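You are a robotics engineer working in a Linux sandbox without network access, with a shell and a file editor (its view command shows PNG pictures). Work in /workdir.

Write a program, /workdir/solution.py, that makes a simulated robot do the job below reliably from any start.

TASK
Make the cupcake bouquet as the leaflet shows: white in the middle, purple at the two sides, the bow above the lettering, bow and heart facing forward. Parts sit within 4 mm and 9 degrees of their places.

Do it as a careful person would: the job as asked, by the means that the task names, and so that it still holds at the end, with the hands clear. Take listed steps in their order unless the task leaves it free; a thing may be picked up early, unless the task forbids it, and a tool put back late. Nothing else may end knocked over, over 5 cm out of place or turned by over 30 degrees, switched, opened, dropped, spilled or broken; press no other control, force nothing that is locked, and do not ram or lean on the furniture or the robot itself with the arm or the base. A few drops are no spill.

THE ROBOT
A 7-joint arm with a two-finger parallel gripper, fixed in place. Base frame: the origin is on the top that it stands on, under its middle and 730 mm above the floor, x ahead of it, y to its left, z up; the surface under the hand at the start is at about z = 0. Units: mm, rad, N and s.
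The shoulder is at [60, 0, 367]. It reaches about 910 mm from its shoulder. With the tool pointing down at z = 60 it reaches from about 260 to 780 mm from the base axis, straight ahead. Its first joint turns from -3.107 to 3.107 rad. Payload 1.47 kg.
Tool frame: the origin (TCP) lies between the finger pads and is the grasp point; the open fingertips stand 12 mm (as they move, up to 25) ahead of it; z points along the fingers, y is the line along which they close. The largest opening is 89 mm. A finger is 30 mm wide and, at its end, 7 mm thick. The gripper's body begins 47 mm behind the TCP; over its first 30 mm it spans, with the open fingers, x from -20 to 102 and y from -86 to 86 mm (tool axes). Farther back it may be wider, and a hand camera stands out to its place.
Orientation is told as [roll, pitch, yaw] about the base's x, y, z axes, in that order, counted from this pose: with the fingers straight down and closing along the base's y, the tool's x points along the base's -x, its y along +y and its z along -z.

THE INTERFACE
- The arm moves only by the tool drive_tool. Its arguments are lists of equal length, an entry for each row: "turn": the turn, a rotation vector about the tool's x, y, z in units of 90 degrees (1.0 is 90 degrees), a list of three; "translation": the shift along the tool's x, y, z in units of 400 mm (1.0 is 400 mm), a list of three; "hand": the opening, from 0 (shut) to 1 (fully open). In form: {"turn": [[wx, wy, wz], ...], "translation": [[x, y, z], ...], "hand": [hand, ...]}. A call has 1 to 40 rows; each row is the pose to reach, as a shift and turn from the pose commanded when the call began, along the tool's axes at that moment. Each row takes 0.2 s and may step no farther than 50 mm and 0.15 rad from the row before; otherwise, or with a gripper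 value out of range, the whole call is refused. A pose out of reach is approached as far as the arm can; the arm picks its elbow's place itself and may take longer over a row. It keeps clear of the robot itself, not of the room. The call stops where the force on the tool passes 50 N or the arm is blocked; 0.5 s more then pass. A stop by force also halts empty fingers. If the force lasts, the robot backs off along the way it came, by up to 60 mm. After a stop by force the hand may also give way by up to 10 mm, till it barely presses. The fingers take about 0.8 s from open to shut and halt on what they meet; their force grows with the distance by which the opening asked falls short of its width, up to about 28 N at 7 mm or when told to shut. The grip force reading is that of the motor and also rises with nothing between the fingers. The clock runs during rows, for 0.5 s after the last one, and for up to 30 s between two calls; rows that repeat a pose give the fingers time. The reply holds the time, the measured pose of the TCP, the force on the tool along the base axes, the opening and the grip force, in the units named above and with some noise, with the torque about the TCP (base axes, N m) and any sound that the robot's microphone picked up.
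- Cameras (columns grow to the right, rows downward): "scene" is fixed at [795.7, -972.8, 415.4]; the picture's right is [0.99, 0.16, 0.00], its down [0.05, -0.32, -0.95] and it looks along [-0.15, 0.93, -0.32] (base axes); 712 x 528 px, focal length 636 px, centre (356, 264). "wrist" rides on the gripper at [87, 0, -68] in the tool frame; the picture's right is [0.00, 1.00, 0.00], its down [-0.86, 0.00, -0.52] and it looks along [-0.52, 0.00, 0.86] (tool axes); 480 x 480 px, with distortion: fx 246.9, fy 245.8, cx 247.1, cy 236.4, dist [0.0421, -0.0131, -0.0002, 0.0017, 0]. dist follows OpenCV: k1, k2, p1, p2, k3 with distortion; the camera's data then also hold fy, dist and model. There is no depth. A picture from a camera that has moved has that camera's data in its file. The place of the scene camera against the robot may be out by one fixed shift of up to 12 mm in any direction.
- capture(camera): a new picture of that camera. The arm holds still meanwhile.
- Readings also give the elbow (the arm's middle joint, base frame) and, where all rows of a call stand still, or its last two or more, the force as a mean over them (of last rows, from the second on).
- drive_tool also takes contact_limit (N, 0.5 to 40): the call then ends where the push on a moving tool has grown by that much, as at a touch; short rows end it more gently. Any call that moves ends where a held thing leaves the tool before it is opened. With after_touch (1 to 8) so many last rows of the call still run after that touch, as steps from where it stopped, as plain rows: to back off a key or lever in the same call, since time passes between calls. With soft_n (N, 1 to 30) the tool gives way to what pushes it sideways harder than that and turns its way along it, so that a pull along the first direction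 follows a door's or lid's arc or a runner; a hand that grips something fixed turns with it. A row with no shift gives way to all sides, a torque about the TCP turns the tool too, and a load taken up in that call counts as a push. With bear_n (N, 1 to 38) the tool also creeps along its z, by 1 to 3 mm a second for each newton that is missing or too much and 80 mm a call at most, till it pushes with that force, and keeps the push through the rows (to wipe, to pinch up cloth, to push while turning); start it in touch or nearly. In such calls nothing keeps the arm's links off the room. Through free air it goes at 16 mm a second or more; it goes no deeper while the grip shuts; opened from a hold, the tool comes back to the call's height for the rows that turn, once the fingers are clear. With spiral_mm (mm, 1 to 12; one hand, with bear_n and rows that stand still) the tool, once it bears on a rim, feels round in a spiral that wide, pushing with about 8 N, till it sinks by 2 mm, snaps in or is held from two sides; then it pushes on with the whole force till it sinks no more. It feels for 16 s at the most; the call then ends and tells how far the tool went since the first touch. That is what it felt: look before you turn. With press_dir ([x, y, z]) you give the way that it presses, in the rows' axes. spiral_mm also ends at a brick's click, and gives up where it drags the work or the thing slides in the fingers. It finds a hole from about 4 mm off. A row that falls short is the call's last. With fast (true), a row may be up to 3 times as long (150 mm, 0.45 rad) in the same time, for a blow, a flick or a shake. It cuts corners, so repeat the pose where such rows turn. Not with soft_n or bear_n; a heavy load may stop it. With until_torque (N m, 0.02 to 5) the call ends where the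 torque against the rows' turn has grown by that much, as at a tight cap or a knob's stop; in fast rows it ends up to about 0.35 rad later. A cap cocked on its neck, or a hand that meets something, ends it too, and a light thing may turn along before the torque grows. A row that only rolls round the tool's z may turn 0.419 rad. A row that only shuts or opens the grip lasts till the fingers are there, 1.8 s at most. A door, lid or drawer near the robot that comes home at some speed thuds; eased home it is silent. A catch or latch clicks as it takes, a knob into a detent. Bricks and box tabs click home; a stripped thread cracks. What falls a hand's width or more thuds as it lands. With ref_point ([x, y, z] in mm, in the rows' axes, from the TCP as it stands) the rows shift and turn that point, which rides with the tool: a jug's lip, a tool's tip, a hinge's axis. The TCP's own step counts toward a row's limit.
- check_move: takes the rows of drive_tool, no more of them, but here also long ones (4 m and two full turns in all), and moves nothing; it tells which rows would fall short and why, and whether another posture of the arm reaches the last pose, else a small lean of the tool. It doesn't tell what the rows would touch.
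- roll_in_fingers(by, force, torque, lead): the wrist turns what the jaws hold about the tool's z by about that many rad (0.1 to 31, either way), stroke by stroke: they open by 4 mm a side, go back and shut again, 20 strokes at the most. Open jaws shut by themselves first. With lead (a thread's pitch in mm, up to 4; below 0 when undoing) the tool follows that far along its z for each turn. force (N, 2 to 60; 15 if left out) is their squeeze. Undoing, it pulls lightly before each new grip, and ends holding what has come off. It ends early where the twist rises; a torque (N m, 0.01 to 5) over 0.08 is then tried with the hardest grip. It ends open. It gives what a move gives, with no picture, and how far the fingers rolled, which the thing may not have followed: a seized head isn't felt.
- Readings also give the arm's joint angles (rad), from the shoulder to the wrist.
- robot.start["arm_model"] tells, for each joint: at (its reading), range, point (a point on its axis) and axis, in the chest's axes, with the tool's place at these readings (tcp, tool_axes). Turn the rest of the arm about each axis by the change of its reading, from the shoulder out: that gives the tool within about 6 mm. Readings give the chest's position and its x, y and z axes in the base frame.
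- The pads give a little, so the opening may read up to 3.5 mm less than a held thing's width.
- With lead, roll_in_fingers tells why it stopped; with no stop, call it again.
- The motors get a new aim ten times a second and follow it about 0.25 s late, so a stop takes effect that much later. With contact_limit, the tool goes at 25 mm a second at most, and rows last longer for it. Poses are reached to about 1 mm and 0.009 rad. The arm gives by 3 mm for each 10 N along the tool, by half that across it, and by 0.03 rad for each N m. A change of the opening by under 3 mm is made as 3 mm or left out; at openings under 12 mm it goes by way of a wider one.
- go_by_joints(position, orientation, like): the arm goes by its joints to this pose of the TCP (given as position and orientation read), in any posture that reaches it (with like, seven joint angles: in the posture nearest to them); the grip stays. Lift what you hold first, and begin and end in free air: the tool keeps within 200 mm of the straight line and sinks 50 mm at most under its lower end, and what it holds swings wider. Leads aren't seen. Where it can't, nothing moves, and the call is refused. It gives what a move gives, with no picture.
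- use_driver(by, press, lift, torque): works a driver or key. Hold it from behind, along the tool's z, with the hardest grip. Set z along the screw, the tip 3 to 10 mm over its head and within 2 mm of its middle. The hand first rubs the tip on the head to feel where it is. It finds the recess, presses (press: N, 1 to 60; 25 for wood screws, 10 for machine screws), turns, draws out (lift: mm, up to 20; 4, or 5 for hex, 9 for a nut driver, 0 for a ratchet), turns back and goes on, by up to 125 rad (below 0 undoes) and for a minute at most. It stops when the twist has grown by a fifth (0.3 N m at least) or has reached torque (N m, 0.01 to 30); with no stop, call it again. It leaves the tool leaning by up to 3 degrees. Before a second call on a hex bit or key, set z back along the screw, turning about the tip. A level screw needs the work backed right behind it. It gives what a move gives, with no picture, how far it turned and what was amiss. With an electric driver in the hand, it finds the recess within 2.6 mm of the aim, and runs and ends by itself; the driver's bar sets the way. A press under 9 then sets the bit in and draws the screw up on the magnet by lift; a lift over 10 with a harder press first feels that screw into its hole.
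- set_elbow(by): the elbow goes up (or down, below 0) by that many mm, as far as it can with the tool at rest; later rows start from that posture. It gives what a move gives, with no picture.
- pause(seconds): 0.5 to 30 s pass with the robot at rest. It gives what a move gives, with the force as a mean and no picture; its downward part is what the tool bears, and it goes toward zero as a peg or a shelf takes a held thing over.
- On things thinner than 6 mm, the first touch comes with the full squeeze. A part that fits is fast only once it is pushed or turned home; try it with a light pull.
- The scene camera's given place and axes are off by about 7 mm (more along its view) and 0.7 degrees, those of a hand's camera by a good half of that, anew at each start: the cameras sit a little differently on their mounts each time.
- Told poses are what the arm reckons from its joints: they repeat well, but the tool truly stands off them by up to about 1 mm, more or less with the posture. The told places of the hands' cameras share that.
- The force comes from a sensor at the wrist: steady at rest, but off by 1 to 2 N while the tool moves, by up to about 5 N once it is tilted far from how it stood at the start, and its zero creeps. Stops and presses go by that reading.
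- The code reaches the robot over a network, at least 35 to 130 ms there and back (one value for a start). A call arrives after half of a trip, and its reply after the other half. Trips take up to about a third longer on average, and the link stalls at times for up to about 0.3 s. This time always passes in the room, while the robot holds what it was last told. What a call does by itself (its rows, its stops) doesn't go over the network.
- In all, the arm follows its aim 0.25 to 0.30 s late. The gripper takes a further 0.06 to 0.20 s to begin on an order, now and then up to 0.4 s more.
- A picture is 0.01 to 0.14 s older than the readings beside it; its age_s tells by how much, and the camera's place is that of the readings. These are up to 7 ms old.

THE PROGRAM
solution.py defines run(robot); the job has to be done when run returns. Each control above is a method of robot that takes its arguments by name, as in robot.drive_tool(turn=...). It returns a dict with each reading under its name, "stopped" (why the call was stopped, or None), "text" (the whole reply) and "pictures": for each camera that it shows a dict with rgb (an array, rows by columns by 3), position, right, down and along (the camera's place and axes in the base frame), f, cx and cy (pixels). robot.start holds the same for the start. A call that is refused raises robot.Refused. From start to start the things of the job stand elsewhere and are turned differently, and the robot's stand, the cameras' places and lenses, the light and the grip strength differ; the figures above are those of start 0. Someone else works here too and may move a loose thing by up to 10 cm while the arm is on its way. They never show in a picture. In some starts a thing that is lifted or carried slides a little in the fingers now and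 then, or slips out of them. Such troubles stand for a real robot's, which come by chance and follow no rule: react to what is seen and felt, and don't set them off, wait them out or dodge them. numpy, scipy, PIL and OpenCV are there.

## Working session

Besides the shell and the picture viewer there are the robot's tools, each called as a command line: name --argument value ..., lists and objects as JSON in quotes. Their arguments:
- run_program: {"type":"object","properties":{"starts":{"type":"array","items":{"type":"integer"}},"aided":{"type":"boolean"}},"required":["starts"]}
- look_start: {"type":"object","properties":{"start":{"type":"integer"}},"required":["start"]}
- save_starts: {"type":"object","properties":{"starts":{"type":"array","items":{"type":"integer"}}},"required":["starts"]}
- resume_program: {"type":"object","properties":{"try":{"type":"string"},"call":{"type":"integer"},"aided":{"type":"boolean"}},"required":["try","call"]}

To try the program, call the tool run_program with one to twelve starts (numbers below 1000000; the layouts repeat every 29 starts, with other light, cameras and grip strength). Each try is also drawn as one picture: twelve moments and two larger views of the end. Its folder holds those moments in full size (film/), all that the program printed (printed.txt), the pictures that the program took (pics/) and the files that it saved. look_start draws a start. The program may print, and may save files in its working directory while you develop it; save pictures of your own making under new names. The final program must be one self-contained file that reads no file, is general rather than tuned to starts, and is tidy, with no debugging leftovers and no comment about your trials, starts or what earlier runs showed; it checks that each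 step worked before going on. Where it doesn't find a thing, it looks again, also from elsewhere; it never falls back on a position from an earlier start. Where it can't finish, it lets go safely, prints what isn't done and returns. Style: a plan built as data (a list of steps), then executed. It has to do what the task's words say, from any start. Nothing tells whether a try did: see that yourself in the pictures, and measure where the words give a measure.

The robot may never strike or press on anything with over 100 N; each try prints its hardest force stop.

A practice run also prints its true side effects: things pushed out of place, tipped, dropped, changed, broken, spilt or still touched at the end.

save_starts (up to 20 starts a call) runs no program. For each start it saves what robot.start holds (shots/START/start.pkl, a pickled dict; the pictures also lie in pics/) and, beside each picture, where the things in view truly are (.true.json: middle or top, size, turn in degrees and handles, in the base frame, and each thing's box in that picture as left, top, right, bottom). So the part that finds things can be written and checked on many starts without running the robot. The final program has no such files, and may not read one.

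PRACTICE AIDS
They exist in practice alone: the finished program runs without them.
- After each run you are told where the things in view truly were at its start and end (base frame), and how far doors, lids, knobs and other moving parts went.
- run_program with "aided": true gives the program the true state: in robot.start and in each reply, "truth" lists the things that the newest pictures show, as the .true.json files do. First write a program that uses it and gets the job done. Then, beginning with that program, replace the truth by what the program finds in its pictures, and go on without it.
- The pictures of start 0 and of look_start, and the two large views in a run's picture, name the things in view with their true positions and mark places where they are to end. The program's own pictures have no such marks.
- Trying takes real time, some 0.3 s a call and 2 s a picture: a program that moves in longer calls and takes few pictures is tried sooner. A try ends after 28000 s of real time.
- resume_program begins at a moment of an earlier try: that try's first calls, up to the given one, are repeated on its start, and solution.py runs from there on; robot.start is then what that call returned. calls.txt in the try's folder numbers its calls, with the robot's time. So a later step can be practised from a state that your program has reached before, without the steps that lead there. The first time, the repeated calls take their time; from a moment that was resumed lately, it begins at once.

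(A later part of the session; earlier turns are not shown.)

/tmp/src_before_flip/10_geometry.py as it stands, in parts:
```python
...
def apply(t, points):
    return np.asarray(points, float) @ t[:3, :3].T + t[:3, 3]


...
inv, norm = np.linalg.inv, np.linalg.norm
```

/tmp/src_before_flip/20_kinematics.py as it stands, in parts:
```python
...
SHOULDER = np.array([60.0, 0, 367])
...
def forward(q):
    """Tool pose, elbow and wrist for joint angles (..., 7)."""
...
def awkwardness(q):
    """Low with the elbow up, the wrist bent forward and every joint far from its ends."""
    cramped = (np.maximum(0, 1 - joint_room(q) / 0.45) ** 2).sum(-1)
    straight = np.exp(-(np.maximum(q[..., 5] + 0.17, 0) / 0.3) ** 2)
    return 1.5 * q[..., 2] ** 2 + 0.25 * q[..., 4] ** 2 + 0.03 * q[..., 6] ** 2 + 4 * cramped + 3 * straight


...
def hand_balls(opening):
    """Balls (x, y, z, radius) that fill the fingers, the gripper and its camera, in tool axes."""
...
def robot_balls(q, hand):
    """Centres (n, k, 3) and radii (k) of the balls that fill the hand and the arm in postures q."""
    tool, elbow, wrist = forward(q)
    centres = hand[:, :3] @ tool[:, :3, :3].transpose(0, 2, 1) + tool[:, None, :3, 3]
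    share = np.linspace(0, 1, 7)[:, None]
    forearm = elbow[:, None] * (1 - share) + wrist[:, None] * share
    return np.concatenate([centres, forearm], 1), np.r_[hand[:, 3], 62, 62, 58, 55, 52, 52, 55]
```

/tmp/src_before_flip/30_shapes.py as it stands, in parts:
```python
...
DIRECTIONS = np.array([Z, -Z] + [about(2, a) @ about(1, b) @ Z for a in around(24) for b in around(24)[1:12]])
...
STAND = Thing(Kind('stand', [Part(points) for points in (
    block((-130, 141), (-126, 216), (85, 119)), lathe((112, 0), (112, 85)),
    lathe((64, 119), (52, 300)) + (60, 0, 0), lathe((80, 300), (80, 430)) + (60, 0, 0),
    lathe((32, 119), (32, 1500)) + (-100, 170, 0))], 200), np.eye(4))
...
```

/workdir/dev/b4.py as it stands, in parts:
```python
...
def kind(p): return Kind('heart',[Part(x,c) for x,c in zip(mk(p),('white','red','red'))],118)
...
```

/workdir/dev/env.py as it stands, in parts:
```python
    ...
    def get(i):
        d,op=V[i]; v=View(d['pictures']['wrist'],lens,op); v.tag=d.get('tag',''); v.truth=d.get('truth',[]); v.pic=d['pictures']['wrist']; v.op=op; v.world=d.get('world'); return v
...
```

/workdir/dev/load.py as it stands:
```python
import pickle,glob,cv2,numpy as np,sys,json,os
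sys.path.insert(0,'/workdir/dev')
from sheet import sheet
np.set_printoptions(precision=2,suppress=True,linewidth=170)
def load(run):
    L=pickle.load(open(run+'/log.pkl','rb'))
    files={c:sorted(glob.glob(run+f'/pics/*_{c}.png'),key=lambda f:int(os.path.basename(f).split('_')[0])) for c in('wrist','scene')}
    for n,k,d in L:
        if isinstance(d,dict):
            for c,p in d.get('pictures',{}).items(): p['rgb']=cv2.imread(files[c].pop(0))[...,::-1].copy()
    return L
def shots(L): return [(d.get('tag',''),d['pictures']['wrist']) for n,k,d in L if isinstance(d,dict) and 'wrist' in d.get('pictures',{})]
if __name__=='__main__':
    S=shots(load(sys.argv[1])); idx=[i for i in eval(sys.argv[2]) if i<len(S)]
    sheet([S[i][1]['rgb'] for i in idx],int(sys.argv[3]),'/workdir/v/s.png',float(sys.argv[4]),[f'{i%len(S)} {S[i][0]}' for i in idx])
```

```bash
cd /workdir && cat src/30_shapes.py; cat dev/f2.py; grep -n "" runs/054_start122/calls.txt | tail -40 | cut -c1-220
```

```text
# ---------------------------------------------------------------- shapes, made of convex parts

DIRECTIONS = np.array([Z, -Z] + [about(2, a) @ about(1, b) @ Z for a in around(24) for b in around(24)[1:12]])
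FAR = 45.0  # clearances above this are not told apart


class Part:
    """A convex piece of a thing. The outlines of traced parts are sought in the pictures.

    A part of the colour 'hollow' is the dark mouth of an opening and is seen from one side only.
    """

    def __init__(self, points, colour=None, traced=True, facing=None, layer=0):
        self.points, self.colour, self.facing, self.layer = points, colour, facing, layer
        self.traced = traced and colour is not None
        self.centre = (points.min(0) + points.max(0)) / 2
        self.radius = norm(points - self.centre, axis=1).max()
        self.support = (points @ DIRECTIONS.T).max(0)

    def moved(self, t):
        facing = None if self.facing is None else t[:3, :3] @ self.facing
        return Part(apply(t, self.points), self.colour, self.traced, facing, self.layer)


def lathe(*profile, sides=32):
    return np.array([(r * math.cos(a), r * math.sin(a), z) for r, z in profile for a in around(sides)])


def block(xs, ys, zs):
    return np.array(list(itertools.product(xs, ys, zs)), float)


def slab(outline, thickness, side=1, bevel=0):
    outline = np.array(outline, float)
    face = outline - unit(outline - outline.mean(0)) * bevel
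    return np.array([(side * x, y * s, z) for ring, y in ((outline, thickness / 2 - bevel), (face, thickness / 2))
                     for x, z in ring for s in (1, -1)])


class Kind:
    """A sort of thing. Its frame has the origin at its foot and z along its axis."""

    def __init__(self, name, parts, middle):
        self.name, self.parts, self.middle = name, parts, np.array([0, 0, middle], float)
        self.radius = max(norm(p.points - self.middle, axis=1).max() for p in parts)


class Thing:
    def __init__(self, kind, at):
        self.kind, self.pose = kind, at

    @property
    def middle(self):
        return apply(self.pose, self.kind.middle)

    @property
    def axis(self):
        return self.pose[:3, 2]

    @property
    def tilt(self):
        return angle_between(self.axis, Z)


def socket(azimuth, radius, height, tilt):
    """The frame of a socket's mouth on the pot, whose lettering faces -y."""
    return turn(2, (azimuth + 90) * DEG) @ pose((0, -radius, height), about(0, tilt * DEG))


ROUND_SOCKETS = {'right': socket(0, 66.2, 99.9, 24), 'back right': socket(60, 66.2, 99.9, 24),
                 'back left': socket(120, 66.2, 99.9, 24), 'left': socket(180, 66.2, 99.9, 24),
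                 'front left': socket(240, 66.2, 99.9, 24), 'front right': socket(300, 66.2, 99.9, 24),
                 'middle': socket(0, 0, 117.5, 0)}
SQUARE_SOCKETS = {'back': socket(90, 66.8, 96.9, 0), 'front': socket(270, 81.4, 92.3, 35)}
SOCKETS = {**ROUND_SOCKETS, **SQUARE_SOCKETS}


def pot_parts():
    parts = [Part(lathe((66, 0), (81, 62), (81, 69))),
             Part(lathe((74.7, 69.0), (56, 80), (38, 87), (19, 91.5), sides=64), 'olive', layer=-20)]
    for name, mouth in SOCKETS.items():
        if name in ROUND_SOCKETS:
            tube, hole = lathe((8.5, -24), (8.5, 0)), lathe((4.6, -2.7))
        else:
            tube, hole = block((-6.5, 6.5), (-6.5, 6.5), (-25, 0)), block((-3.25, 3.25), (-3.25, 3.25), [-2.2])
        parts += [Part(apply(mouth, tube), 'green', traced=False),
                  Part(apply(mouth, hole), 'hollow', facing=mouth[:3, 2])]
    return parts


def cupcake(colour):
    return Kind(colour + ' cupcake', [Part(lathe((17.5, 0), (24.4, 27), (23.4, 30)), 'golden'),
                                      Part(lathe((23.2, 32.4), (23.6, 34.2), (21.6, 40), (12, 46)), colour)], 28)


@functools.cache
def as_seated(kind):
    """What shows of a part in its place: a cupcake's foot is hidden, and its foil case mirrors the cup."""
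    if kind not in CUPCAKES:
        return kind
    case, cake = lathe((20.3, 11), (23.9, 25)), lathe((23.9, 25), (24.4, 27), (23.4, 30))
    return Kind(kind.name, [Part(case), Part(cake, 'golden'), kind.parts[1]], 28)


def shaft(length):
    return Part(block((-2.8, 2.8), (-2.8, 2.8), (0, length)), 'white')


HEART_LOBE = [(0, 92.6), (22.3, 115), (24.7, 122.6), (22.2, 129.6), (17.5, 133.1), (12.2, 134.6), (6.5, 132.4), (0, 127)]
BOW_WING = [(2.8, 74.5), (21.8, 65.6), (27, 70), (27.1, 88), (22.7, 90.8), (3.3, 82.4)]
BOW_KNOT = [(x, z) for x in (-5.2, 5.2) for z in (71.6, 83.4)]
BOW_TAIL = [(1.7, 73), (6.3, 54.5), (16.4, 55.1), (5.7, 73.4)]
SHEET = pose((0, -96, 0), about(0, 59 * DEG))
POSTS = [(x, y) for x in (-70, 0, 70, 140) for y in (-37, 37)] + [(-145, 37)]

POT = Kind('pot', pot_parts(), 80)
CUP = Kind('stem cup', [Part(lathe((4, 0), (4, 20)), 'green'), Part(lathe((24.8, 20.2), (25.1, 36.2)), 'green'),
                        Part(lathe((22.6, 36.2)), 'hollow', facing=Z)], 28.5)
CUPCAKES = WHITE, PINK, PURPLE = cupcake('white'), cupcake('pink'), cupcake('purple')
HEART = Kind('heart', [shaft(94)] + [Part(slab(HEART_LOBE, 12, side), 'red') for side in (1, -1)], 120)
BOW = Kind('bow', [shaft(72), Part(slab(BOW_KNOT, 13.4, bevel=2.2), 'pink')]
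           + [Part(points, 'pink') for side in (1, -1)
              for points in (slab(BOW_WING, 11.4, side, 2.2), slab(BOW_TAIL, 2.8, side))], 78)
PICKS = HEART, BOW
BULK = {CUP: [(6, 7), (28, 27)], HEART: [(5, 6), (30, 8), (55, 8), (80, 10), (115, 29)],  # balls: height, radius
        BOW: [(5, 6), (30, 8), (77, 31)], **{kind: [(14, 23), (28, 26)] for kind in CUPCAKES}}
RACK = Kind('rack', [Part(block((-170, 170), (-70, 70), (0, 8)), 'wood', layer=-200)]
            + [Part(lathe((10, 8), (10, 30), sides=12) + (x, y, 0), 'wood', traced=False) for x, y in POSTS], 8)
LEAFLET = Kind('leaflet', [Part(np.r_[apply(SHEET, block((-218, 218), (-4, 310), (0, 6))),
                                      block((-218, 218), [102], [0])], layer=-40)], 130)
FINGERS = Kind('fingers', [part for s in (1, -1) for part in (
    Part(block((-14.8, 14.8), (s * 44.4, s * 52), (-12, 12.1)), 'black'),
    Part(block((-20, 20), (s * 41, s * 65), (-28, -8)), layer=100))], 0)
STAND = Thing(Kind('stand', [Part(points) for points in (
    block((-130, 141), (-126, 216), (85, 119)), lathe((112, 0), (112, 85)),
    lathe((64, 119), (52, 300)) + (60, 0, 0), lathe((80, 300), (80, 430)) + (60, 0, 0),
    lathe((32, 119), (32, 1500)) + (-100, 170, 0))], 200), np.eye(4))


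def clearance(centres, radii, things):
    """The least gap between balls (..., k) and the table or any of the things."""
    radii = np.broadcast_to(radii, centres.shape[:-1]).ravel()
    flat = centres.reshape(-1, 3)
    gap = np.minimum(flat[:, 2] - radii, FAR)
    for thing in things:
        near = np.flatnonzero(norm(flat - thing.middle, axis=1) - radii - thing.kind.radius < gap)
        local = apply(inv(thing.pose), flat[near])
        for part in thing.kind.parts:
            close = norm(local - part.centre, axis=1) - radii[near] - part.radius < gap[near]
            if part.facing is None and close.any():
                i = near[close]
                gap[i] = np.minimum(gap[i], (local[close] @ DIRECTIONS.T - part.support).max(1) - radii[i])
    return gap.reshape(centres.shape[:-1]).min(-1)
from env import *
# grips chosen for the picks in logged worlds
seen=set()
for run in sorted(sum([glob.glob('runs/'+a+'*') for a in sys.argv[1:]],[]),key=lambda r:int(r.split('start')[1])%29):
    lay=int(run.split('start')[1])%29
    if lay in seen: continue
    seen.add(lay); L=pickle.load(open(run+'/log.pkl','rb')); d=L[0][2]; out=[]
    for n_done,kind in ((14,HEART),(15,BOW)):
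        W=[e['world'] for n,k,e in L if n=='capture' and e.get('world') and len(e['world']['done'])==n_done and not e['world']['held'] and kind.name in dict(e['world']['things'])]
        J=Job.__new__(Job); J.table=T=table_of(W[0]); J.failed=[]; J.mount=inv(tool_of(d))@camera_pose(d['pictures']['wrist'])
        th=[t for t in T.loose if t.kind is kind]
        if th[0].pose[:3,0]@T.rack.pose[:3,0]<0: th[0].pose=th[0].pose@turn(2,math.pi)
        tg=[T.seated(PLAN[n_done]).pose]; c=J.choose(th,tg); g=J.grip_for(th[0],c.useful)
        ends,(cs,),(hv,)=placings(kind,g.tool[None],g.hold.width,tg,T.things(but=th[0]))
        out.append(f'{kind.name} cost {g.cost:5.1f} w{g.hold.width} lean {math.asin(-g.tool[2,0])/DEG:4.0f} place {cs.round(1)}')
    print(lay,*out)
468:468 617.5 s capture
469:469 618.4 s drive_tool
470:470 618.5 s capture
471:471 619.3 s drive_tool
472:472 619.4 s capture
473:473 620.2 s drive_tool
474:474 620.3 s capture
475:475 621.2 s drive_tool
476:476 621.2 s capture
477:477 622.1 s drive_tool
478:478 622.1 s capture
479:479 623.0 s drive_tool
480:480 623.1 s capture
481:481 623.9 s drive_tool
482:482 624.0 s capture
483:483 624.9 s drive_tool
484:484 624.9 s capture
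485:485 625.8 s drive_tool
486:486 625.8 s capture
487:487 626.7 s drive_tool
488:488 626.8 s capture
489:489 627.6 s drive_tool
490:490 627.7 s capture
491:491 628.5 s drive_tool
492:492 628.6 s capture
493:493 630.1 s go_by_joints
494:494 631.4 s go_by_joints
495:495 632.7 s go_by_joints
496:496 634.1 s go_by_joints
497:497 635.4 s go_by_joints
498:498 637.1 s go_by_joints
499:499 638.4 s go_by_joints
500:500 640.5 s go_by_joints
501:501 641.7 s go_by_joints
502:502 641.8 s capture
503:503 649.4 s drive_tool
504:504 650.4 s drive_tool
505:505 652.4 s drive_tool
506:506 655.0 s go_by_joints
507:507 656.8 s go_by_joints
```

```bash
cd /workdir && cat src/10_geometry.py src/55_plan.py; cat dev/env.py dev/wrap.py
```

```text
"""Builds the cupcake bouquet: seven stem cups, seven cupcakes, then the heart and the bow.

Everything is found with the wrist camera, by fitting shape models to the edges in its pictures.
Grips and paths are chosen with a model of the arm and of what stands on the table.
Lengths are in mm, angles in rad, forces in N.
"""
import contextlib
import copy
import functools
import heapq
import itertools
import math
from collections import Counter, namedtuple

import cv2
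import numpy as np
from scipy.optimize import minimize
from scipy.spatial.transform import Rotation


# ---------------------------------------------------------------- poses (4 x 4 matrices)

X, Y, Z = np.eye(3)
DEG = math.pi / 180


def unit(v):
    v = np.asarray(v, float)
    return v / (np.linalg.norm(v, axis=-1, keepdims=True) + 1e-12)


def wrap(angle):
    return (angle + math.pi) % (2 * math.pi) - math.pi


def around(count):
    return np.arange(count) * 2 * math.pi / count


def about(axis, angle):
    """Rotation matrices about coordinate axis 0, 1 or 2."""
    angle = np.asarray(angle, float)
    i, j = (axis + 1) % 3, (axis + 2) % 3
    m = np.zeros(angle.shape + (3, 3))
    m[..., axis, axis] = 1
    m[..., i, i] = m[..., j, j] = np.cos(angle)
    m[..., j, i] = np.sin(angle)
    m[..., i, j] = -m[..., j, i]
    return m


def pose(place=(0, 0, 0), axes=np.eye(3)):
    place = np.asarray(place, float)
    t = np.zeros(np.broadcast_shapes(place.shape[:-1], axes.shape[:-2]) + (4, 4))
    t[..., :3, :3], t[..., :3, 3], t[..., 3, 3] = axes, place, 1
    return t


def turn(axis, angle):
    return pose(axes=about(axis, angle))


def twist(vector):
    """The pose given by a shift and a rotation vector."""
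    return pose(vector[:3], Rotation.from_rotvec(vector[3:6]).as_matrix())


def untwist(t):
    return np.r_[t[:3, 3], Rotation.from_matrix(t[:3, :3]).as_rotvec()]


def axes_along(z, x_hint):
    z = unit(z)
    x = unit(x_hint - z * (x_hint @ z))
    return np.c_[x, np.cross(z, x), z]


def apply(t, points):
    return np.asarray(points, float) @ t[:3, :3].T + t[:3, 3]


def angle_between(a, b):
    return math.acos(np.clip(unit(a) @ unit(b), -1, 1))


def apart(a, b):
    """Distance and angle between two poses."""
    step = untwist(inv(a) @ b)
    return norm(step[:3]), norm(step[3:])


inv, norm = np.linalg.inv, np.linalg.norm


# ---------------------------------------------------------------- the plan, in the leaflet's order

Step = namedtuple('Step', 'stage kind socket')

PLAN = [Step(1, CUP, name) for name in ROUND_SOCKETS] + [
    Step(2, PURPLE, 'left'),
    Step(2, PURPLE, 'right'),
    Step(2, PINK, 'back left'),
    Step(2, PINK, 'back right'),
    Step(2, PINK, 'front left'),
    Step(2, PINK, 'front right'),
    Step(2, WHITE, 'middle'),
    Step(3, HEART, 'back'),
    Step(4, BOW, 'front')]

FOOT_HEIGHT = {CUP: -20, HEART: -22, BOW: -22, WHITE: 3, PINK: 3, PURPLE: 3}  # over the socket's mouth
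SEAT_DEPTH = {CUP: 20, HEART: 22, BOW: 22, WHITE: 13, PINK: 13, PURPLE: 13}  # how far a part goes in
NUDGES = [(0, 0), (3.3, 0), (-3.3, 0), (6.6, 0), (-6.6, 0), (0, 2), (0, -2)]  # aims in turn: along the pads, across them
SAG = {BOW: turn(0, 1.7 * DEG), **{kind: pose((0, -2.2, 0.5), about(0, 1.5 * DEG)) for kind in CUPCAKES}}


def seat(step):
    """Where a step's part belongs, in the pot's frame."""
    return SOCKETS[step.socket] @ pose(FOOT_HEIGHT[step.kind] * Z)


def at_rest(step):
    """Where it comes to rest: in a leaning seat with some play, a part settles against the lower wall."""
    return seat(step) @ SAG[step.kind] if step.kind in SAG and step.socket != 'middle' else seat(step)


def in_place(thing, wanted):
    """Whether a part sits within 4 mm and 9 degrees. A pick's head sways by 3 mm more, as its stick has play."""
    sway, turned = (3, apart(thing.pose, wanted.pose)[1]) if thing.kind in PICKS else (0, 0)
    return (norm(thing.middle - wanted.middle) < 4 + sway and angle_between(thing.axis, wanted.axis) < 9 * DEG
            and min(turned, math.pi - turned) < 9 * DEG)


# ---------------------------------------------------------------- what stands on the table

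class Table:
    def __init__(self):
        self.pot = self.rack = self.leaflet = None
        self.pot_gone = True  # if it has been seen, its last place is kept clear of all the same
        self.loose = []
        self.done = []
        self.ground = []  # places where parts have stood, and so where there is table

    def seated(self, step):
        return Thing(as_seated(step.kind), self.pot.pose @ at_rest(step))

    def around_pot(self):
        return [thing for thing in [STAND, self.rack, self.leaflet] + self.loose if thing]

    def things(self, but=None):
        """Everything known, but for one thing or one step's part."""
        seated = [self.seated(step) for step in self.done if step != but and self.pot]
        return [thing for thing in self.around_pot() + [self.pot] + seated if thing and thing is not but]

    def bouquet(self):
        """The pot and all that has been put on it, as one shape."""
        parts = [part.moved(at_rest(step)) for step in self.done for part in as_seated(step.kind).parts]
        return Kind('bouquet', POT.parts + parts, POT.middle[2])

    def missing(self, held=None):
        wanted = Counter(step.kind for step in PLAN if step not in self.done)
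        wanted.update({POT: self.pot_gone, RACK: not self.rack, LEAFLET: not self.leaflet})
        return wanted - Counter([thing.kind for thing in self.loose] + [held])

    @staticmethod
    def gone(thing, views, others):
        """Whether the views plainly show that a thing is no longer where it was."""
        near = [view for view in views if view.shows(thing.middle) and norm(view.eye - thing.middle) < 650]
        colour, area = coverage(thing, near, others)
        return area > 300 and colour < 0.45

    def update(self, views, held=None):
        """Takes in what a set of views from above shows, and seeks what is missing."""
        self.update_pot(views)
        for thing in [thing for thing in self.loose + [self.rack] if thing]:
            seeing = [view for view in views if view.shows(thing.middle)]
            others = self.things(but=thing)
            if len(seeing) > 1 and evidence(thing, seeing, others) < 0.25 or self.gone(thing, views, others):
                self.forget(thing)
        for kind in (CUP, LEAFLET, PURPLE, PINK, HEART, BOW, RACK, WHITE):
            if kind is LEAFLET:
                self.leaflet = find_leaflet(views, self.things(but=self.leaflet)) or self.leaflet
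            elif kind is RACK:
                self.rack = self.rack or find_fixture(RACK, views, self.things())
            else:
                self.loose += find_parts(kind, self.missing(held)[kind], views, self.things())
        for kind in self.missing(held) if self.pot and self.ground else ():
            self.search_pot(kind, [view for view in views if view.shows(self.pot.middle)])
        self.ground = self.ground or [thing.middle[:2] for thing in self.loose]
        if self.rack:
            self.orient_rack()

    def orient_rack(self):
        """The picks stand at the rack's -x end, and face the way that it does."""
        picks = [thing for thing in self.loose if thing.kind in PICKS]
        if picks and all(apply(inv(self.rack.pose), pick.middle)[0] > 50 for pick in picks):
            self.rack.pose = self.rack.pose @ turn(2, math.pi)
        for pick in picks:
            if pick.pose[:3, 0] @ self.rack.pose[:3, 0] < 0:
                pick.pose = pick.pose @ turn(2, math.pi)

    def pot_stands_at(self, at, views):
        """Whether the views show the pot, and on the whole what has been put on it, at this pose."""
        seated = [Thing(step.kind, at @ at_rest(step)) for step in self.done]
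        bare = evidence(Thing(POT, at), views, self.around_pot() + seated)
        return bare + evidence(Thing(self.bouquet(), at), views, self.around_pot()) > 2 * FAINT

    def update_pot(self, views):
        seeing = [view for view in views if not self.pot or view.shows(self.pot.middle)]
        if seeing and not (self.pot and self.pot_stands_at(self.pot.pose, seeing)):
            found = find_fixture(POT, views, self.around_pot(), self.bouquet())
            self.pot = Thing(POT, found.pose) if found else self.pot
        if seeing:
            self.pot_gone = not self.pot or self.gone(self.pot, seeing, self.things(but=self.pot))

    def search_pot(self, kind, views):
        """Seeks a part that has come down on the pot; if that happens to be its place, the step is done."""
        stages = {step.stage for step in PLAN if step.kind is kind}
        vacant = [step for step in PLAN if step not in self.done and step.stage in stages]
        if not vacant or len(views) < 2:
            return
        known = self.things()
        found = [best_fit([self.seated(step._replace(kind=kind)) for step in vacant], views, known, LOOSE, 10)]
        found += [settle(kind, at[:3, 3], views, known, floor) for floor in (80, 115)
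                  for at in candidates(kind, views, known, 3, floor) if norm((at - self.pot.pose)[:2, 3]) < 110]
        thing, score = max(found, key=lambda pair: pair[1])
        print('   on pot NOTE', kind.name, score, apply(inv(self.pot.pose), thing.middle), thing.axis, file=_LOG)
        if score > LIKELY:
            steps = [step for step in vacant if step.kind is kind and in_place(thing, self.seated(step))]
            self.done.append(steps[0]) if steps else self.loose.append(Thing(kind, thing.pose))

    def refine(self, things, views):
        for thing in filter(None, things):
            seeing = sorted((view for view in views if view.shows(thing.middle)), key=lambda view: norm(view.eye - thing.middle))
            thing.pose = fit(thing, seeing[:5], self.things(but=thing), FLAT if thing is self.rack else LOOSE / 3, 4).pose

    def free_spot(self):
        """A place on the table with room around it, within easy reach."""
        places = np.concatenate([np.linspace(a, b, 5) for a, b in itertools.product(self.ground, self.ground)])
        room = np.min([norm(places - thing.middle[:2], axis=1) - thing.kind.radius
                       for thing in self.things() if thing is not STAND], 0)
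        return places[np.argmax(np.minimum(room, 110) - np.abs(norm(places, axis=1) - 520) / 4)]

    def forget(self, thing):
        if thing is self.rack:
            self.rack = None
        else:
            self.loose.remove(thing)
import sys,glob,time,os; sys.path.insert(0,'/workdir/dev')
os.environ['OMP_NUM_THREADS']=os.environ['OPENBLAS_NUM_THREADS']='1'
from load import *
for _f in sorted(glob.glob('/workdir/src/*.py')): exec(compile(open(_f).read(),_f,'exec'))
cv2.setNumThreads(1)
def tool_of(d): return pose(d['position'],Rotation.from_euler('xyz',d['orientation']).as_matrix()@DOWN_AXES)
def views_of(run,cal=True):
    L=load(run); d=L[0][2]; mount=inv(tool_of(d))@camera_pose(d['pictures']['wrist']); op=89; V=[]
    if cal is False: lens=lens_from_fingers([p for t,p in shots(L)[:6]],mount)
    else:
        lens=Lens(d['pictures']['wrist'],mount); lens.error=pickle.load(open('/workdir/v/cal.pkl','rb'))[run][0] if cal is True else cal
    for n,k,d in L:
        if not isinstance(d,dict): continue
        op=d.get('opening',op)
        if 'wrist' in d.get('pictures',{}):
            v=View(d['pictures']['wrist'],lens,op); v.tag=d.get('tag',''); v.truth=d.get('truth',[]); v.pic=d['pictures']['wrist']; v.op=op; V.append(v)
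    return lens,V
def draw(v,things,c=None,half=100,k=3,others=[],reach=2,edges=True,gain=1.3):
    u=v.project(np.asarray(c if c is not None else things[0].middle,float)) if half<240 else np.array([240,240.])
    M=np.array([[k,0,-(u[0]-half)*k],[0,k,-(u[1]-half)*k]],float)
    im=cv2.warpAffine(v.pic['rgb']/v.lens.cast*gain+(v.free==0)[...,None]*np.array([0,0,50]),M,(int(2*half*k),)*2,flags=cv2.INTER_CUBIC); im=np.clip(im,0,255).astype(np.uint8)
    def dots(P,col,s):
        for x,y in P@M[:,:2].T+M[:,2]:
            if 0<=x<im.shape[1]-1 and 0<=y<im.shape[0]-1: im[int(y):int(y)+s,int(x):int(x)+s]=col
    for t in things:
        e=find_edges(v,t,[o for o in list(things)+list(others) if o is not t],reach)
        if edges: dots(e.pixels[e.found],(255,255,0),2)
        dots(v.project(apply(t.pose,e.points)),(255,0,0) if t.kind.name not in('heart','bow','pink cupcake') else (0,0,255),2)
    return im
def true_things(V,name): 
    out={}
    for v in V:
        for t in v.truth:
            if name in t['name']: out[tuple(np.round(np.array(t['centre'][:2])/1).tolist())]=t
    res=[]
    for t in out.values():
        if all(norm(np.subtract(t['centre'],r['centre']))>8 for r in res): res.append(t)
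    return res
RUNS=sorted(glob.glob('/workdir/runs/00[78]*'))
_LOG=open(os.devnull,'w')
KINDS={k.name:k for k in (POT,RACK,LEAFLET,CUP,HEART,BOW)+CUPCAKES}
def table_of(w):
    T=Table()
    for n,p in w['things']:
        th=Thing(KINDS[n],p.copy())
        if n in('pot','rack','leaflet'): setattr(T,n,th)
        else: T.loose.append(th)
    T.done=[PLAN[i] for i in w['done']]; return T
def job_views(run):
    L=load(run); d=L[0][2]; mount=inv(tool_of(d))@camera_pose(d['pictures']['wrist']); op=89; V={}
    lens=Lens(d['pictures']['wrist'],mount)
    for i,(n,k,d) in enumerate(L):
        if not isinstance(d,dict): continue
        op=d.get('opening',op)
        if 'wrist' in d.get('pictures',{}):
            w=d.get('world')
            if w and w['error'] is not None: lens.error=w['error']
            V[i]=(d,op)
    def get(i):
        d,op=V[i]; v=View(d['pictures']['wrist'],lens,op); v.tag=d.get('tag',''); v.truth=d.get('truth',[]); v.pic=d['pictures']['wrist']; v.op=op; v.world=d.get('world'); return v
    get.all={i:d.get('tag','') for i,(d,op) in V.items()}; get.L=L; get.lens=lens
    return get


# ======== dev wrapper
import pickle as _pk, time as _time, sys as _sys, traceback as _tb
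_LOG=open('dev.txt','w',buffering=1)
np.set_printoptions(precision=2,suppress=True,linewidth=170)
class Rec:
    def __init__(s,r):
        s._r=r; s.Refused=r.Refused; s.start=r.start; s.log=[('start',{},s._strip(r.start))]; s.pics=1
    def _strip(s,d):
        return {k:({c:{a:b for a,b in p.items() if a!='rgb'} for c,p in v.items()} if k=='pictures' else v) for k,v in d.items()}
    def __getattr__(s,n):
        def f(**k):
            tag='/'.join(x.name for x in _tb.extract_stack()[:-1] if x.filename==_tb.extract_stack()[-1].filename and x.name not in('run','_run','g','picture','look','drive','<module>'))
            try: d=getattr(s._r,n)(**k)
            except s.Refused as e:
                s.log.append((n,k,str(e))); print(len(s.log)-1,'REFUSED',tag,str(e)[:200],np.round(k.get('position',0)),np.round(k.get('like',0),2),file=_LOG); raise
            e=s._strip(d); e['tag']=tag
            J=_JOB[0] if _JOB else None
            if n=='capture' and J:
                s.pics+=1; T=J.table
                e['world']=dict(error=J.lens.error.copy() if J.lens else None,cast=J.lens.cast if J.lens else None,things=[(t.kind.name,t.pose.copy()) for t in [T.pot,T.rack,T.leaflet]+T.loose if t],done=[globals().get("_FULL",PLAN).index(x) for x in T.done],held=(J.held.kind.name,J.held.pose.copy()) if J.held else None)
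            s.log.append((n,k,e))
            if d.get('stopped') or d.get('sound'): print(len(s.log)-1,'STOP',tag,d.get('stopped'),d.get('sound'),d.get('force'),file=_LOG)
            return d
        return f
_JOB=[]; _REC=[]
def _fmt(x):
    if isinstance(x,Thing): return f'<{x.kind.name} {x.middle.round(1)} t{angle_between(x.axis,Z)/DEG:.1f}>'
    if isinstance(x,Step): return f'{x.kind.name}@{x.socket}'
    if isinstance(x,Kind): return x.name
    if isinstance(x,(float,np.floating)): return f'{x:.2f}'
    if isinstance(x,(list,tuple)): return '['+' '.join(_fmt(y) for y in x[:8])+']'
    if isinstance(x,np.ndarray): return str(x) if x.size<8 else 'T'+str(x[:3,3].round(1)) if x.shape==(4,4) else 'A'
    if isinstance(x,View): return 'V'
    return str(x)[:60]
def _trace(cls,name):
    f=getattr(cls,name,None)
    if f is None: return
    def g(s,*a,**k):
        t0=_time.process_time()
        try: r=f(s,*a,**k)
        except Exception as e:
            print(f'c{len(_REC[0].log)-1} p{_REC[0].pics-1}',name,_fmt(a),'RAISED',repr(e),file=_LOG); raise
        print(f'c{len(_REC[0].log)-1} p{_REC[0].pics-1}',name,_fmt(a),'->',_fmt(r),f'({_time.process_time()-t0:.1f}s)',file=_LOG)
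        if name=='update': print('    ',_fmt([s.pot,s.rack,s.leaflet]),' '.join(_fmt(t) for t in s.loose),'MISSING' if s.missing(*a[1:]) else '',[k.name for k in s.missing(*a[1:])],file=_LOG)
        return r
    setattr(cls,name,g)
for _n in 'begin attempt approach sight take measure_held insert check_seat put_down find_missing inspect_pot locate_seat review gauge_pick'.split(): _trace(Job,_n)
_trace(Table,'update')
_i0=Job.__init__
def _i(s,r): _i0(s,r); _JOB.append(s)
Job.__init__=_i
_run=run
def run(robot):
    r=Rec(robot); _REC.append(r); t0=_time.time()
    try: _run(r)
    except Exception: _tb.print_exc(file=_LOG); raise
    finally:
        _pk.dump(r.log,open('log.pkl','wb')); print('real',round(_time.time()-t0),'cpu',round(_time.process_time()),'calls',len(r.log),'pics',r.pics,file=_LOG)
```

```bash
cd /workdir && grep -n "REFUSED\|STOP\|RAISED\|grip cost" runs/054_start122/dev.txt | tail -30 | cut -c1-330; python3 - <<'E'
import pickle,numpy as np
L=pickle.load(open('runs/054_start122/log.pkl','rb'))
k=0
for i,(n,a,d) in enumerate(L):
    if i>420 and n=='drive_tool' and isinstance(d,dict) and 'swing' in d['tag']:
        print(i,d['tag'],d['text'][:700]); k+=1
        if k>1: break
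E
```

```text
349:458 REFUSED execute/attempt/insert/hover_over/go_to_work/go/travel/<genexpr>/swing it found no way there; nothing moved [320. -36. 199.] [-2.39  0.6   0.91  2.99 -2.01 -0.45 -0.83]
352:461 REFUSED execute/attempt/insert/hover_over/go_to_work/go/travel/<genexpr>/swing it found no way there; nothing moved [320. -36. 199.] [-2.39  0.6   0.91  2.99 -2.01 -0.45 -0.83]
355:464 REFUSED execute/attempt/insert/hover_over/go_to_work/go/travel/<genexpr>/swing it found no way there; nothing moved [320. -36. 199.] [-2.39  0.6   0.91  2.99 -2.01 -0.45 -0.83]
358:467 REFUSED execute/attempt/insert/hover_over/go_to_work/go/travel/<genexpr>/swing it found no way there; nothing moved [320. -36. 199.] [-2.39  0.6   0.91  2.99 -2.01 -0.45 -0.83]
361:c469 p146 insert [bow@front] RAISED Trouble('the arm was stopped on its way')
362:c469 p146 attempt [bow@front] RAISED Trouble('the arm was stopped on its way')
363:470 REFUSED execute/attempt/insert/hover_over/go_to_work/go/travel/<genexpr>/swing it found no way there; nothing moved [320. -36. 199.] [-2.39  0.6   0.91  2.99 -2.01 -0.45 -0.83]
366:473 REFUSED execute/attempt/insert/hover_over/go_to_work/go/travel/<genexpr>/swing it found no way there; nothing moved [320. -36. 199.] [-2.39  0.6   0.91  2.99 -2.01 -0.45 -0.83]
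369:476 REFUSED execute/attempt/insert/hover_over/go_to_work/go/travel/<genexpr>/swing it found no way there; nothing moved [320. -36. 199.] [-2.39  0.6   0.91  2.99 -2.01 -0.45 -0.83]
372:479 REFUSED execute/attempt/insert/hover_over/go_to_work/go/travel/<genexpr>/swing it found no way there; nothing moved [320. -36. 199.] [-2.39  0.6   0.91  2.99 -2.01 -0.45 -0.83]
375:c481 p150 insert [bow@front] RAISED Trouble('the arm was stopped on its way')
376:c481 p150 attempt [bow@front] RAISED Trouble('the arm was stopped on its way')
377:482 REFUSED execute/attempt/insert/hover_over/go_to_work/go/travel/<genexpr>/swing it found no way there; nothing moved [320. -36. 199.] [-2.39  0.6   0.91  2.99 -2.01 -0.45 -0.83]
380:485 REFUSED execute/attempt/insert/hover_over/go_to_work/go/travel/<genexpr>/swing it found no way there; nothing moved [320. -36. 199.] [-2.39  0.6   0.91  2.99 -2.01 -0.45 -0.83]
383:488 REFUSED execute/attempt/insert/hover_over/go_to_work/go/travel/<genexpr>/swing it found no way there; nothing moved [320. -36. 199.] [-2.39  0.6   0.91  2.99 -2.01 -0.45 -0.83]
386:491 REFUSED execute/attempt/insert/hover_over/go_to_work/go/travel/<genexpr>/swing it found no way there; nothing moved [320. -36. 199.] [-2.39  0.6   0.91  2.99 -2.01 -0.45 -0.83]
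389:c493 p154 insert [bow@front] RAISED Trouble('the arm was stopped on its way')
390:c493 p154 attempt [bow@front] RAISED Trouble('the arm was stopped on its way')
391:494 REFUSED execute/attempt/insert/hover_over/go_to_work/go/travel/<genexpr>/swing it found no way there; nothing moved [320. -36. 199.] [-2.39  0.6   0.91  2.99 -2.01 -0.45 -0.83]
394:497 REFUSED execute/attempt/insert/hover_over/go_to_work/go/travel/<genexpr>/swing it found no way there; nothing moved [320. -36. 199.] [-2.39  0.6   0.91  2.99 -2.01 -0.45 -0.83]
397:500 REFUSED execute/attempt/insert/hover_over/go_to_work/go/travel/<genexpr>/swing it found no way there; nothing moved [320. -36. 199.] [-2.39  0.6   0.91  2.99 -2.01 -0.45 -0.83]
400:503 REFUSED execute/attempt/insert/hover_over/go_to_work/go/travel/<genexpr>/swing it found no way there; nothing moved [320. -36. 199.] [-2.39  0.6   0.91  2.99 -2.01 -0.45 -0.83]
403:c505 p158 insert [bow@front] RAISED Trouble('the arm was stopped on its way')
404:c505 p158 attempt [bow@front] RAISED Trouble('the arm was stopped on its way')
405:506 REFUSED execute/attempt/insert/hover_over/go_to_work/go/travel/<genexpr>/swing it found no way there; nothing moved [320. -36. 199.] [-2.39  0.6   0.91  2.99 -2.01 -0.45 -0.83]
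408:509 REFUSED execute/attempt/insert/hover_over/go_to_work/go/travel/<genexpr>/swing it found no way there; nothing moved [320. -36. 199.] [-2.39  0.6   0.91  2.99 -2.01 -0.45 -0.83]
411:512 REFUSED execute/attempt/insert/hover_over/go_to_work/go/travel/<genexpr>/swing it found no way there; nothing moved [320. -36. 199.] [-2.39  0.6   0.91  2.99 -2.01 -0.45 -0.83]
414:515 REFUSED execute/attempt/insert/hover_over/go_to_work/go/travel/<genexpr>/swing it found no way there; nothing moved [320. -36. 199.] [-2.39  0.6   0.91  2.99 -2.01 -0.45 -0.83]
417:c517 p162 insert [bow@front] RAISED Trouble('the arm was stopped on its way')
418:c517 p162 attempt [bow@front] RAISED Trouble('the arm was stopped on its way')
447 execute/attempt/insert/hover_over/go_to_work/go/travel/<genexpr>/swing/slide time_s: 607.2
position: [345.3, -39.3, 256.8]
orientation: [0.813, 0.6, -1.558]
force: [1.7, 2.0, -2.3]
moment: [-0.09, -0.06, -0.13]
opening: 14.1
grip_force: 27.4
joint angles: [-2.679, 0.44, 1.503, 2.915, -2.051, -0.599, -0.374]
elbow: [-31.0, -103.9, 631.1]
out of reach, approached as far as the arm can: row 2 (row 2: the arm would meet the robot's body; short by 6.0 mm and 0.0 rad)
joints allow a turn about the tool's z of: [0.0, -3.84]
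chest position: [0.0, 0.1, 367.0]
chest axes: [[1.0, 0.0, 0.0], [0.0, 1.0, 0.0], [0.0, 0.0, 1.0]]
450 execute/attempt/insert/hover_over/go_to_work/go/travel/<genexpr>/swing/slide time_s: 608.2
position: [345.3, -39.3, 256.7]
orientation: [0.813, 0.6, -1.558]
force: [1.9, 2.1, -2.0]
moment: [-0.11, -0.02, -0.13]
opening: 14.1
grip_force: 28.0
joint angles: [-2.679, 0.44, 1.503, 2.915, -2.051, -0.599, -0.374]
elbow: [-31.0, -103.9, 631.1]
out of reach, approached as far as the arm can: row 1 (row 1: the arm would meet the robot's body; short by 5.0 mm and 0.0 rad)
joints allow a turn about the tool's z of: [0.0, -3.84]
chest position: [0.0, 0.1, 367.0]
chest axes: [[1.0, 0.0, 0.0], [0.0, 1.0, 0.0], [0.0, 0.0, 1.0]]
```

```bash
cd /workdir && cat > dev/b1.py <<'E'
from env import *
import re
ok=[];bad=[];ref=[]
for run in sorted(glob.glob('runs/0[2-5]*')):
    try: L=pickle.load(open(run+'/log.pkl','rb'))
    except Exception: continue
    op=89
    for i,(n,a,d) in enumerate(L):
        if isinstance(d,dict) and 'joint angles' in d:
            op=d['opening']
            m=re.search(r'\(row \d+: ([^;]*);',d.get('text',''))
            if m: bad.append((run,i,m.group(1),d['joint angles'],op))
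            else: ok.append(d['joint angles']+[op])
        elif n=='go_by_joints' and 'like' in a: ref.append((run,i,d,a['like'],op))
pickle.dump((ok,bad,ref),open('/tmp/b1.pkl','wb'))
print(len(ok),len(bad),len(ref)); print(Counter(b[2] for b in bad)); print(Counter(b[2] for b in ref))
E
python3 dev/b1.py
```

```text
28999 28 168
Counter({"the arm would meet the robot's body": 28})
Counter({'it found no way there; nothing moved': 168})
```

```bash
cd /workdir && cat > dev/b2.py <<'E'
from env import *
np.set_printoptions(precision=2,suppress=True,linewidth=200)
ok,bad,ref=pickle.load(open('/tmp/b1.pkl','rb'))
ok=np.array(ok)[:,:7]
FAR=200.
hand=hand_balls(60)
def gaps(q):
    c,r=robot_balls(q,hand)
    out=[]
    for p in STAND.kind.parts:
        g=np.array([(ci@DIRECTIONS.T-p.support).max(1)-r for ci in c])
        out.append(g[:,:-3-4].min(1) if 0 else np.minimum(g[:,:-7].min(1),g[:,-2:].min(1)))
    # upper arm
    tool,el,wr=forward(q)
    up=SHOULDER+(el-SHOULDER)[:,None]*np.linspace(0,1,8)[:,None]
    d=(norm(c[:,:-7,None]-up[:,None],axis=3)-r[:-7,None]).min((1,2))
    out.append(d-55)
    return np.array(out).T
ok=np.unique(ok.round(2),axis=0)
t,e,w=forward(ok); near=(norm(w[:,:2]-SHOULDER[:2],axis=1)<330)|(norm(t[:,:2,3]-SHOULDER[:2],axis=1)<300)
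ok=ok[near]; G=gaps(ok); print(len(ok)); print('ok min',np.sort(G,0)[[0,3,10,30,100,300]].round(0))
for j in range(6): i=G[:,j].argmin(); print(j,ok[i],G[i].round(0),forward(ok[i])[2].round(0))
print('bad'); last=None
for b in bad:
    q=np.array(b[3])
    if last is not None and norm(q-last)<0.05: continue
    last=q; print(b[0][5:],b[1],q,gaps(q[None])[0].round(0),forward(q)[2].round(0),forward(q)[0][:3,3].round(0))
print('ref'); seen=[]
for b in ref:
    q=np.array(b[3])
    if any(norm(q-s)<0.15 for s in seen): continue
    seen.append(q); g=gaps(q[None])[0]
    if g.min()<90: print(b[0][5:],b[1],q,g.round(0),forward(q)[2].round(0),forward(q)[0][:3,3].round(0))
E
python3 dev/b2.py
```

```text
8291
ok min [[  4.  22.   6.   3.  45.  39.]
 [  6.  24.  11.   5.  47.  42.]
 [  8.  39.  19.   9.  49.  52.]
 [ 11.  42.  40.  14.  67.  64.]
 [ 16.  55.  57.  23.  83.  89.]
 [ 27.  78.  74.  33. 128. 125.]]
0 [-0.83  0.13  0.06  2.77  0.05  0.86 -0.04] [  4.  73.  87.  89. 344. 180.] [ 238. -172.  337.]
1 [ 1.43  0.6  -0.7   2.77  0.45  0.78  2.59] [ 12.  22.  19.  84. 232. 153.] [241. 134. 261.]
2 [-1.21  0.56  0.46  2.92  2.48  1.08  2.67] [ 26.  77.   6.  38. 272. 108.] [ 194. -101.  250.]
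3 [ 0.55 -0.5  -0.08  2.92  2.64 -0.7  -2.37] [ 96. 141.  35.   3. 223.  39.] [230.  85. 443.]
4 [ 1.27 -0.25  0.43  2.74 -0.48  1.12  0.62] [ 47. 155. 142.  79.  45. 162.] [ 24. 247. 433.]
5 [ 0.55 -0.5  -0.08  2.92  2.64 -0.7  -2.37] [ 96. 141.  35.   3. 223.  39.] [230.  85. 443.]
bad
037_start7 323 [-1.53  0.1   0.34  2.83  0.24  0.72  0.17] [ 11.  70.  93.  72. 343. 185.] [ 146. -214.  336.] [ 159. -156.   84.]
053_start87 136 [ 1.03  0.12  0.14  2.8  -0.12  0.48 -0.04] [  8. 136. 129.  79. 159. 212.] [152. 219. 334.] [157. 228.  76.]
053_start94 331 [-1.57  0.12  0.38  2.83  0.23  0.71  0.17] [ 10.  68.  92.  73. 341. 186.] [ 145. -213.  333.] [ 159. -154.   82.]
054_start122 447 [-2.68  0.44  1.5   2.92 -2.05 -0.6  -0.37] [167. 213. 102.  47. 321.  70.] [ 149. -184.  340.] [345. -39. 257.]
ref
029_start0 199 [-0.07 -0.16 -0.11  2.78 -0.3   0.23 -0.96] [243. 285. 159.  71. 331. 210.] [298. -44. 404.] [438. -61. 188.]
029_start4 375 [ 1.65 -0.27 -0.22  2.78 -0.04  0.84  0.17] [ 43. 162. 159.  68. 108. 181.] [ 96. 236. 433.] [ 90. 259. 176.]
036_start22 122 [-0.56 -0.34 -0.04  2.84  0.31  1.15  2.68] [ 77. 127.  44.  25. 300.  72.] [ 239. -124.  432.] [236. -47. 185.]
036_start22 344 [ 1.06 -0.58 -0.52  2.81  2.   -0.34 -0.73] [222. 267. 160.  57. 245. 104.] [249.  96. 476.] [390.  92. 260.]
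047_start79 391 [ 0.33 -0.24 -0.03  2.7   2.01 -0.3  -1.79] [250. 295. 185.  89. 294. 130.] [306.  76. 449.] [428. -23. 244.]
054_start122 443 [-2.7   0.43  1.53  2.91 -2.05 -0.61 -0.36] [170. 215. 104.  48. 321.  70.] [ 150. -185.  342.] [347. -40. 259.]
054_start122 446 [-2.39  0.6   0.91  2.99 -2.01 -0.45 -0.83] [104. 148.  42.  22. 286.  56.] [ 103. -153.  276.] [320. -36. 199.]
```

```bash
cd /workdir && cat > dev/b3.py <<'E'
from env import *
np.set_printoptions(precision=2,suppress=True,linewidth=200)
ok,bad,ref=pickle.load(open('/tmp/b1.pkl','rb'))
ok=np.unique(np.array(ok)[:,:7].round(2),axis=0)
def seg(p,a,b):
    t=np.clip(((p-a)*(b-a)).sum(-1)/((b-a)**2).sum(-1),0,1); return norm(p-a-(b-a)*t[...,None],axis=-1)
P={'cam':(93,0,-78),'tcp':(0,0,0),'body':(0,0,-100),'y+':(0,70,-65),'y-':(0,-70,-65),'fl':(0,0,-180)}
def f(q):
    t,e,w=forward(q); out=[]
    for p in P.values():
        p=t[:,:3,:3]@np.array(p,float)+t[:,:3,3]; S=SHOULDER+0*e
        out+=[seg(p,S*(1,1,0.3),S),seg(p,S,e),seg(p,e,w)]
    return np.array(out).T
q=np.array([bad[-1][3]]); t,e,w=forward(q); print(t[0].round(2),e,w,apply(t[0],(93,0,-78)))
print(list(P)); print(f(q).round(0)); ok=ok[norm(ok-q,axis=1)>0.5]; print(np.sort(f(ok),0)[[0,3,10,30,100]].round(0))
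E
python3 dev/b3.py
```

```text
[[ -0.01   0.69   0.72 345.4 ]
 [  0.82  -0.4    0.4  -38.73]
 [  0.57   0.6   -0.57 256.77]
 [  0.     0.     0.     1.  ]] [[ -31.19 -104.    630.58]] [[ 148.91 -184.17  339.97]] [288.09   6.94 353.53]
['cam', 'tcp', 'body', 'y+', 'y-', 'fl']
[[228. 229. 237. 288. 308. 258. 227. 233. 165. 302. 303. 218. 194. 225. 200. 191. 191. 101.]]
[[106. 131. 105. 129. 147. 197. 134. 154. 138. 115. 137. 108.  78. 158. 145. 135. 135.  59.]
 [111. 134. 116. 132. 160. 209. 139. 162. 149. 123. 154. 132.  80. 161. 161. 144. 144.  91.]
 [126. 149. 136. 134. 205. 223. 148. 167. 153. 137. 186. 155.  90. 177. 169. 157. 159.  92.]
 [132. 164. 151. 142. 228. 248. 171. 203. 164. 149. 214. 176. 146. 204. 175. 168. 178.  99.]
 [162. 193. 166. 158. 258. 256. 193. 237. 165. 172. 238. 182. 174. 234. 182. 216. 242. 101.]]
```

```bash
cd /workdir && cat > dev/b4.py <<'E'
from env import *
np.set_printoptions(precision=2,suppress=True,linewidth=200)
ok,bad,ref=pickle.load(open('/tmp/b1.pkl','rb'))
ok=np.unique(np.array(ok)[:,:7].round(2),axis=0)
ok=ok[ok[:,3]>2.87]; ok=ok[np.argsort(-ok[:,3])]; seen=[]
for q in ok:
    if any(norm((q-s)[1:6])<0.5 for s in seen): continue
    seen.append(q); t,e,w=forward(q); print(q,round(norm(w-SHOULDER)),round(norm((w-SHOULDER)[:2])),round(awkwardness(q),1))
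E
python3 dev/b4.py | head -40
```

```text
[-0.42 -0.17  0.14  3.05  0.29  0.51  0.2 ] 166 166 2.4
[-0.74 -0.08  0.6   3.   -0.24  0.71 -0.18] 181 179 2.2
[ 0.17 -0.71 -0.06  3.   -0.06  0.9  -0.03] 181 158 1.7
[-0.35 -0.11  0.14  3.   -0.52  0.44 -0.55] 181 180 1.8
[ 0.26 -0.08 -0.62  3.    0.22  0.71  0.19] 181 179 2.3
[ 0.33 -0.7  -0.56  2.99 -0.72  0.7  -2.75] 184 169 2.8
[-1.08  0.15  0.03  2.99 -0.02  0.26  0.01] 184 174 1.9
[ 0.22 -0.5   0.11  2.98 -0.55  0.86 -0.03] 187 177 1.5
[ 1.55 -0.3  -0.69  2.98 -1.3   1.14  2.72] 187 187 3.1
[ 0.17 -0.03 -0.35  2.96  0.69  0.66  0.28] 193 191 1.6
[-0.57 -0.48  0.08  2.96  0.8   0.54  0.11] 193 183 1.4
[-0.35  0.18 -0.1   2.95  0.55  0.29 -0.01] 196 186 1.5
[-0.19  0.21 -0.37  2.95 -0.72  0.47 -0.11] 196 185 1.5
[-0.18 -0.04 -0.21  2.95 -0.08  0.75 -0.02] 196 195 1.2
[ 0.41 -0.19 -0.01  2.94  2.37 -0.37 -2.11] 199 199 5.6
[-0.6  -0.56 -0.02  2.93  0.46  1.02 -0.21] 202 183 1.0
[ 1.29 -0.2   0.13  2.92 -1.    0.77 -2.54] 205 204 1.3
[ 0.55 -0.5  -0.08  2.92  2.64 -0.7  -2.37] 205 190 5.8
[-1.21  0.11  0.07  2.92 -1.29 -0.74  0.13] 205 200 4.3
[-1.21  0.56  0.46  2.92  2.48  1.08  2.67] 205 168 3.0
[ 0.72 -0.02  0.35  2.92  2.2  -0.81 -2.75] 205 204 5.9
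[-2.69  0.44  1.52  2.91 -2.05 -0.6  -0.36] 208 206 8.5
[-0.73  0.28  0.42  2.91 -0.74  0.57  0.2 ] 208 194 1.2
[-0.63 -0.34 -0.26  2.9  -1.    0.49 -0.17] 211 205 1.1
[ 0.66  0.27  0.24  2.9   1.79 -0.72 -2.44] 211 197 4.8
[-0.37  0.2   0.03  2.9  -1.04  0.29 -0.14] 211 201 1.3
[ 0.42 -0.22 -0.7   2.9  -0.71  0.32 -2.75] 211 210 2.4
[ 1.17 -0.16 -0.27  2.89 -0.54  1.1   0.38] 214 213 0.8
[-0.32  0.2   0.11  2.89  1.13  0.26  0.22] 214 205 1.4
[-0.36 -0.27 -0.33  2.88  1.54  0.03 -1.11] 217 213 3.3
```

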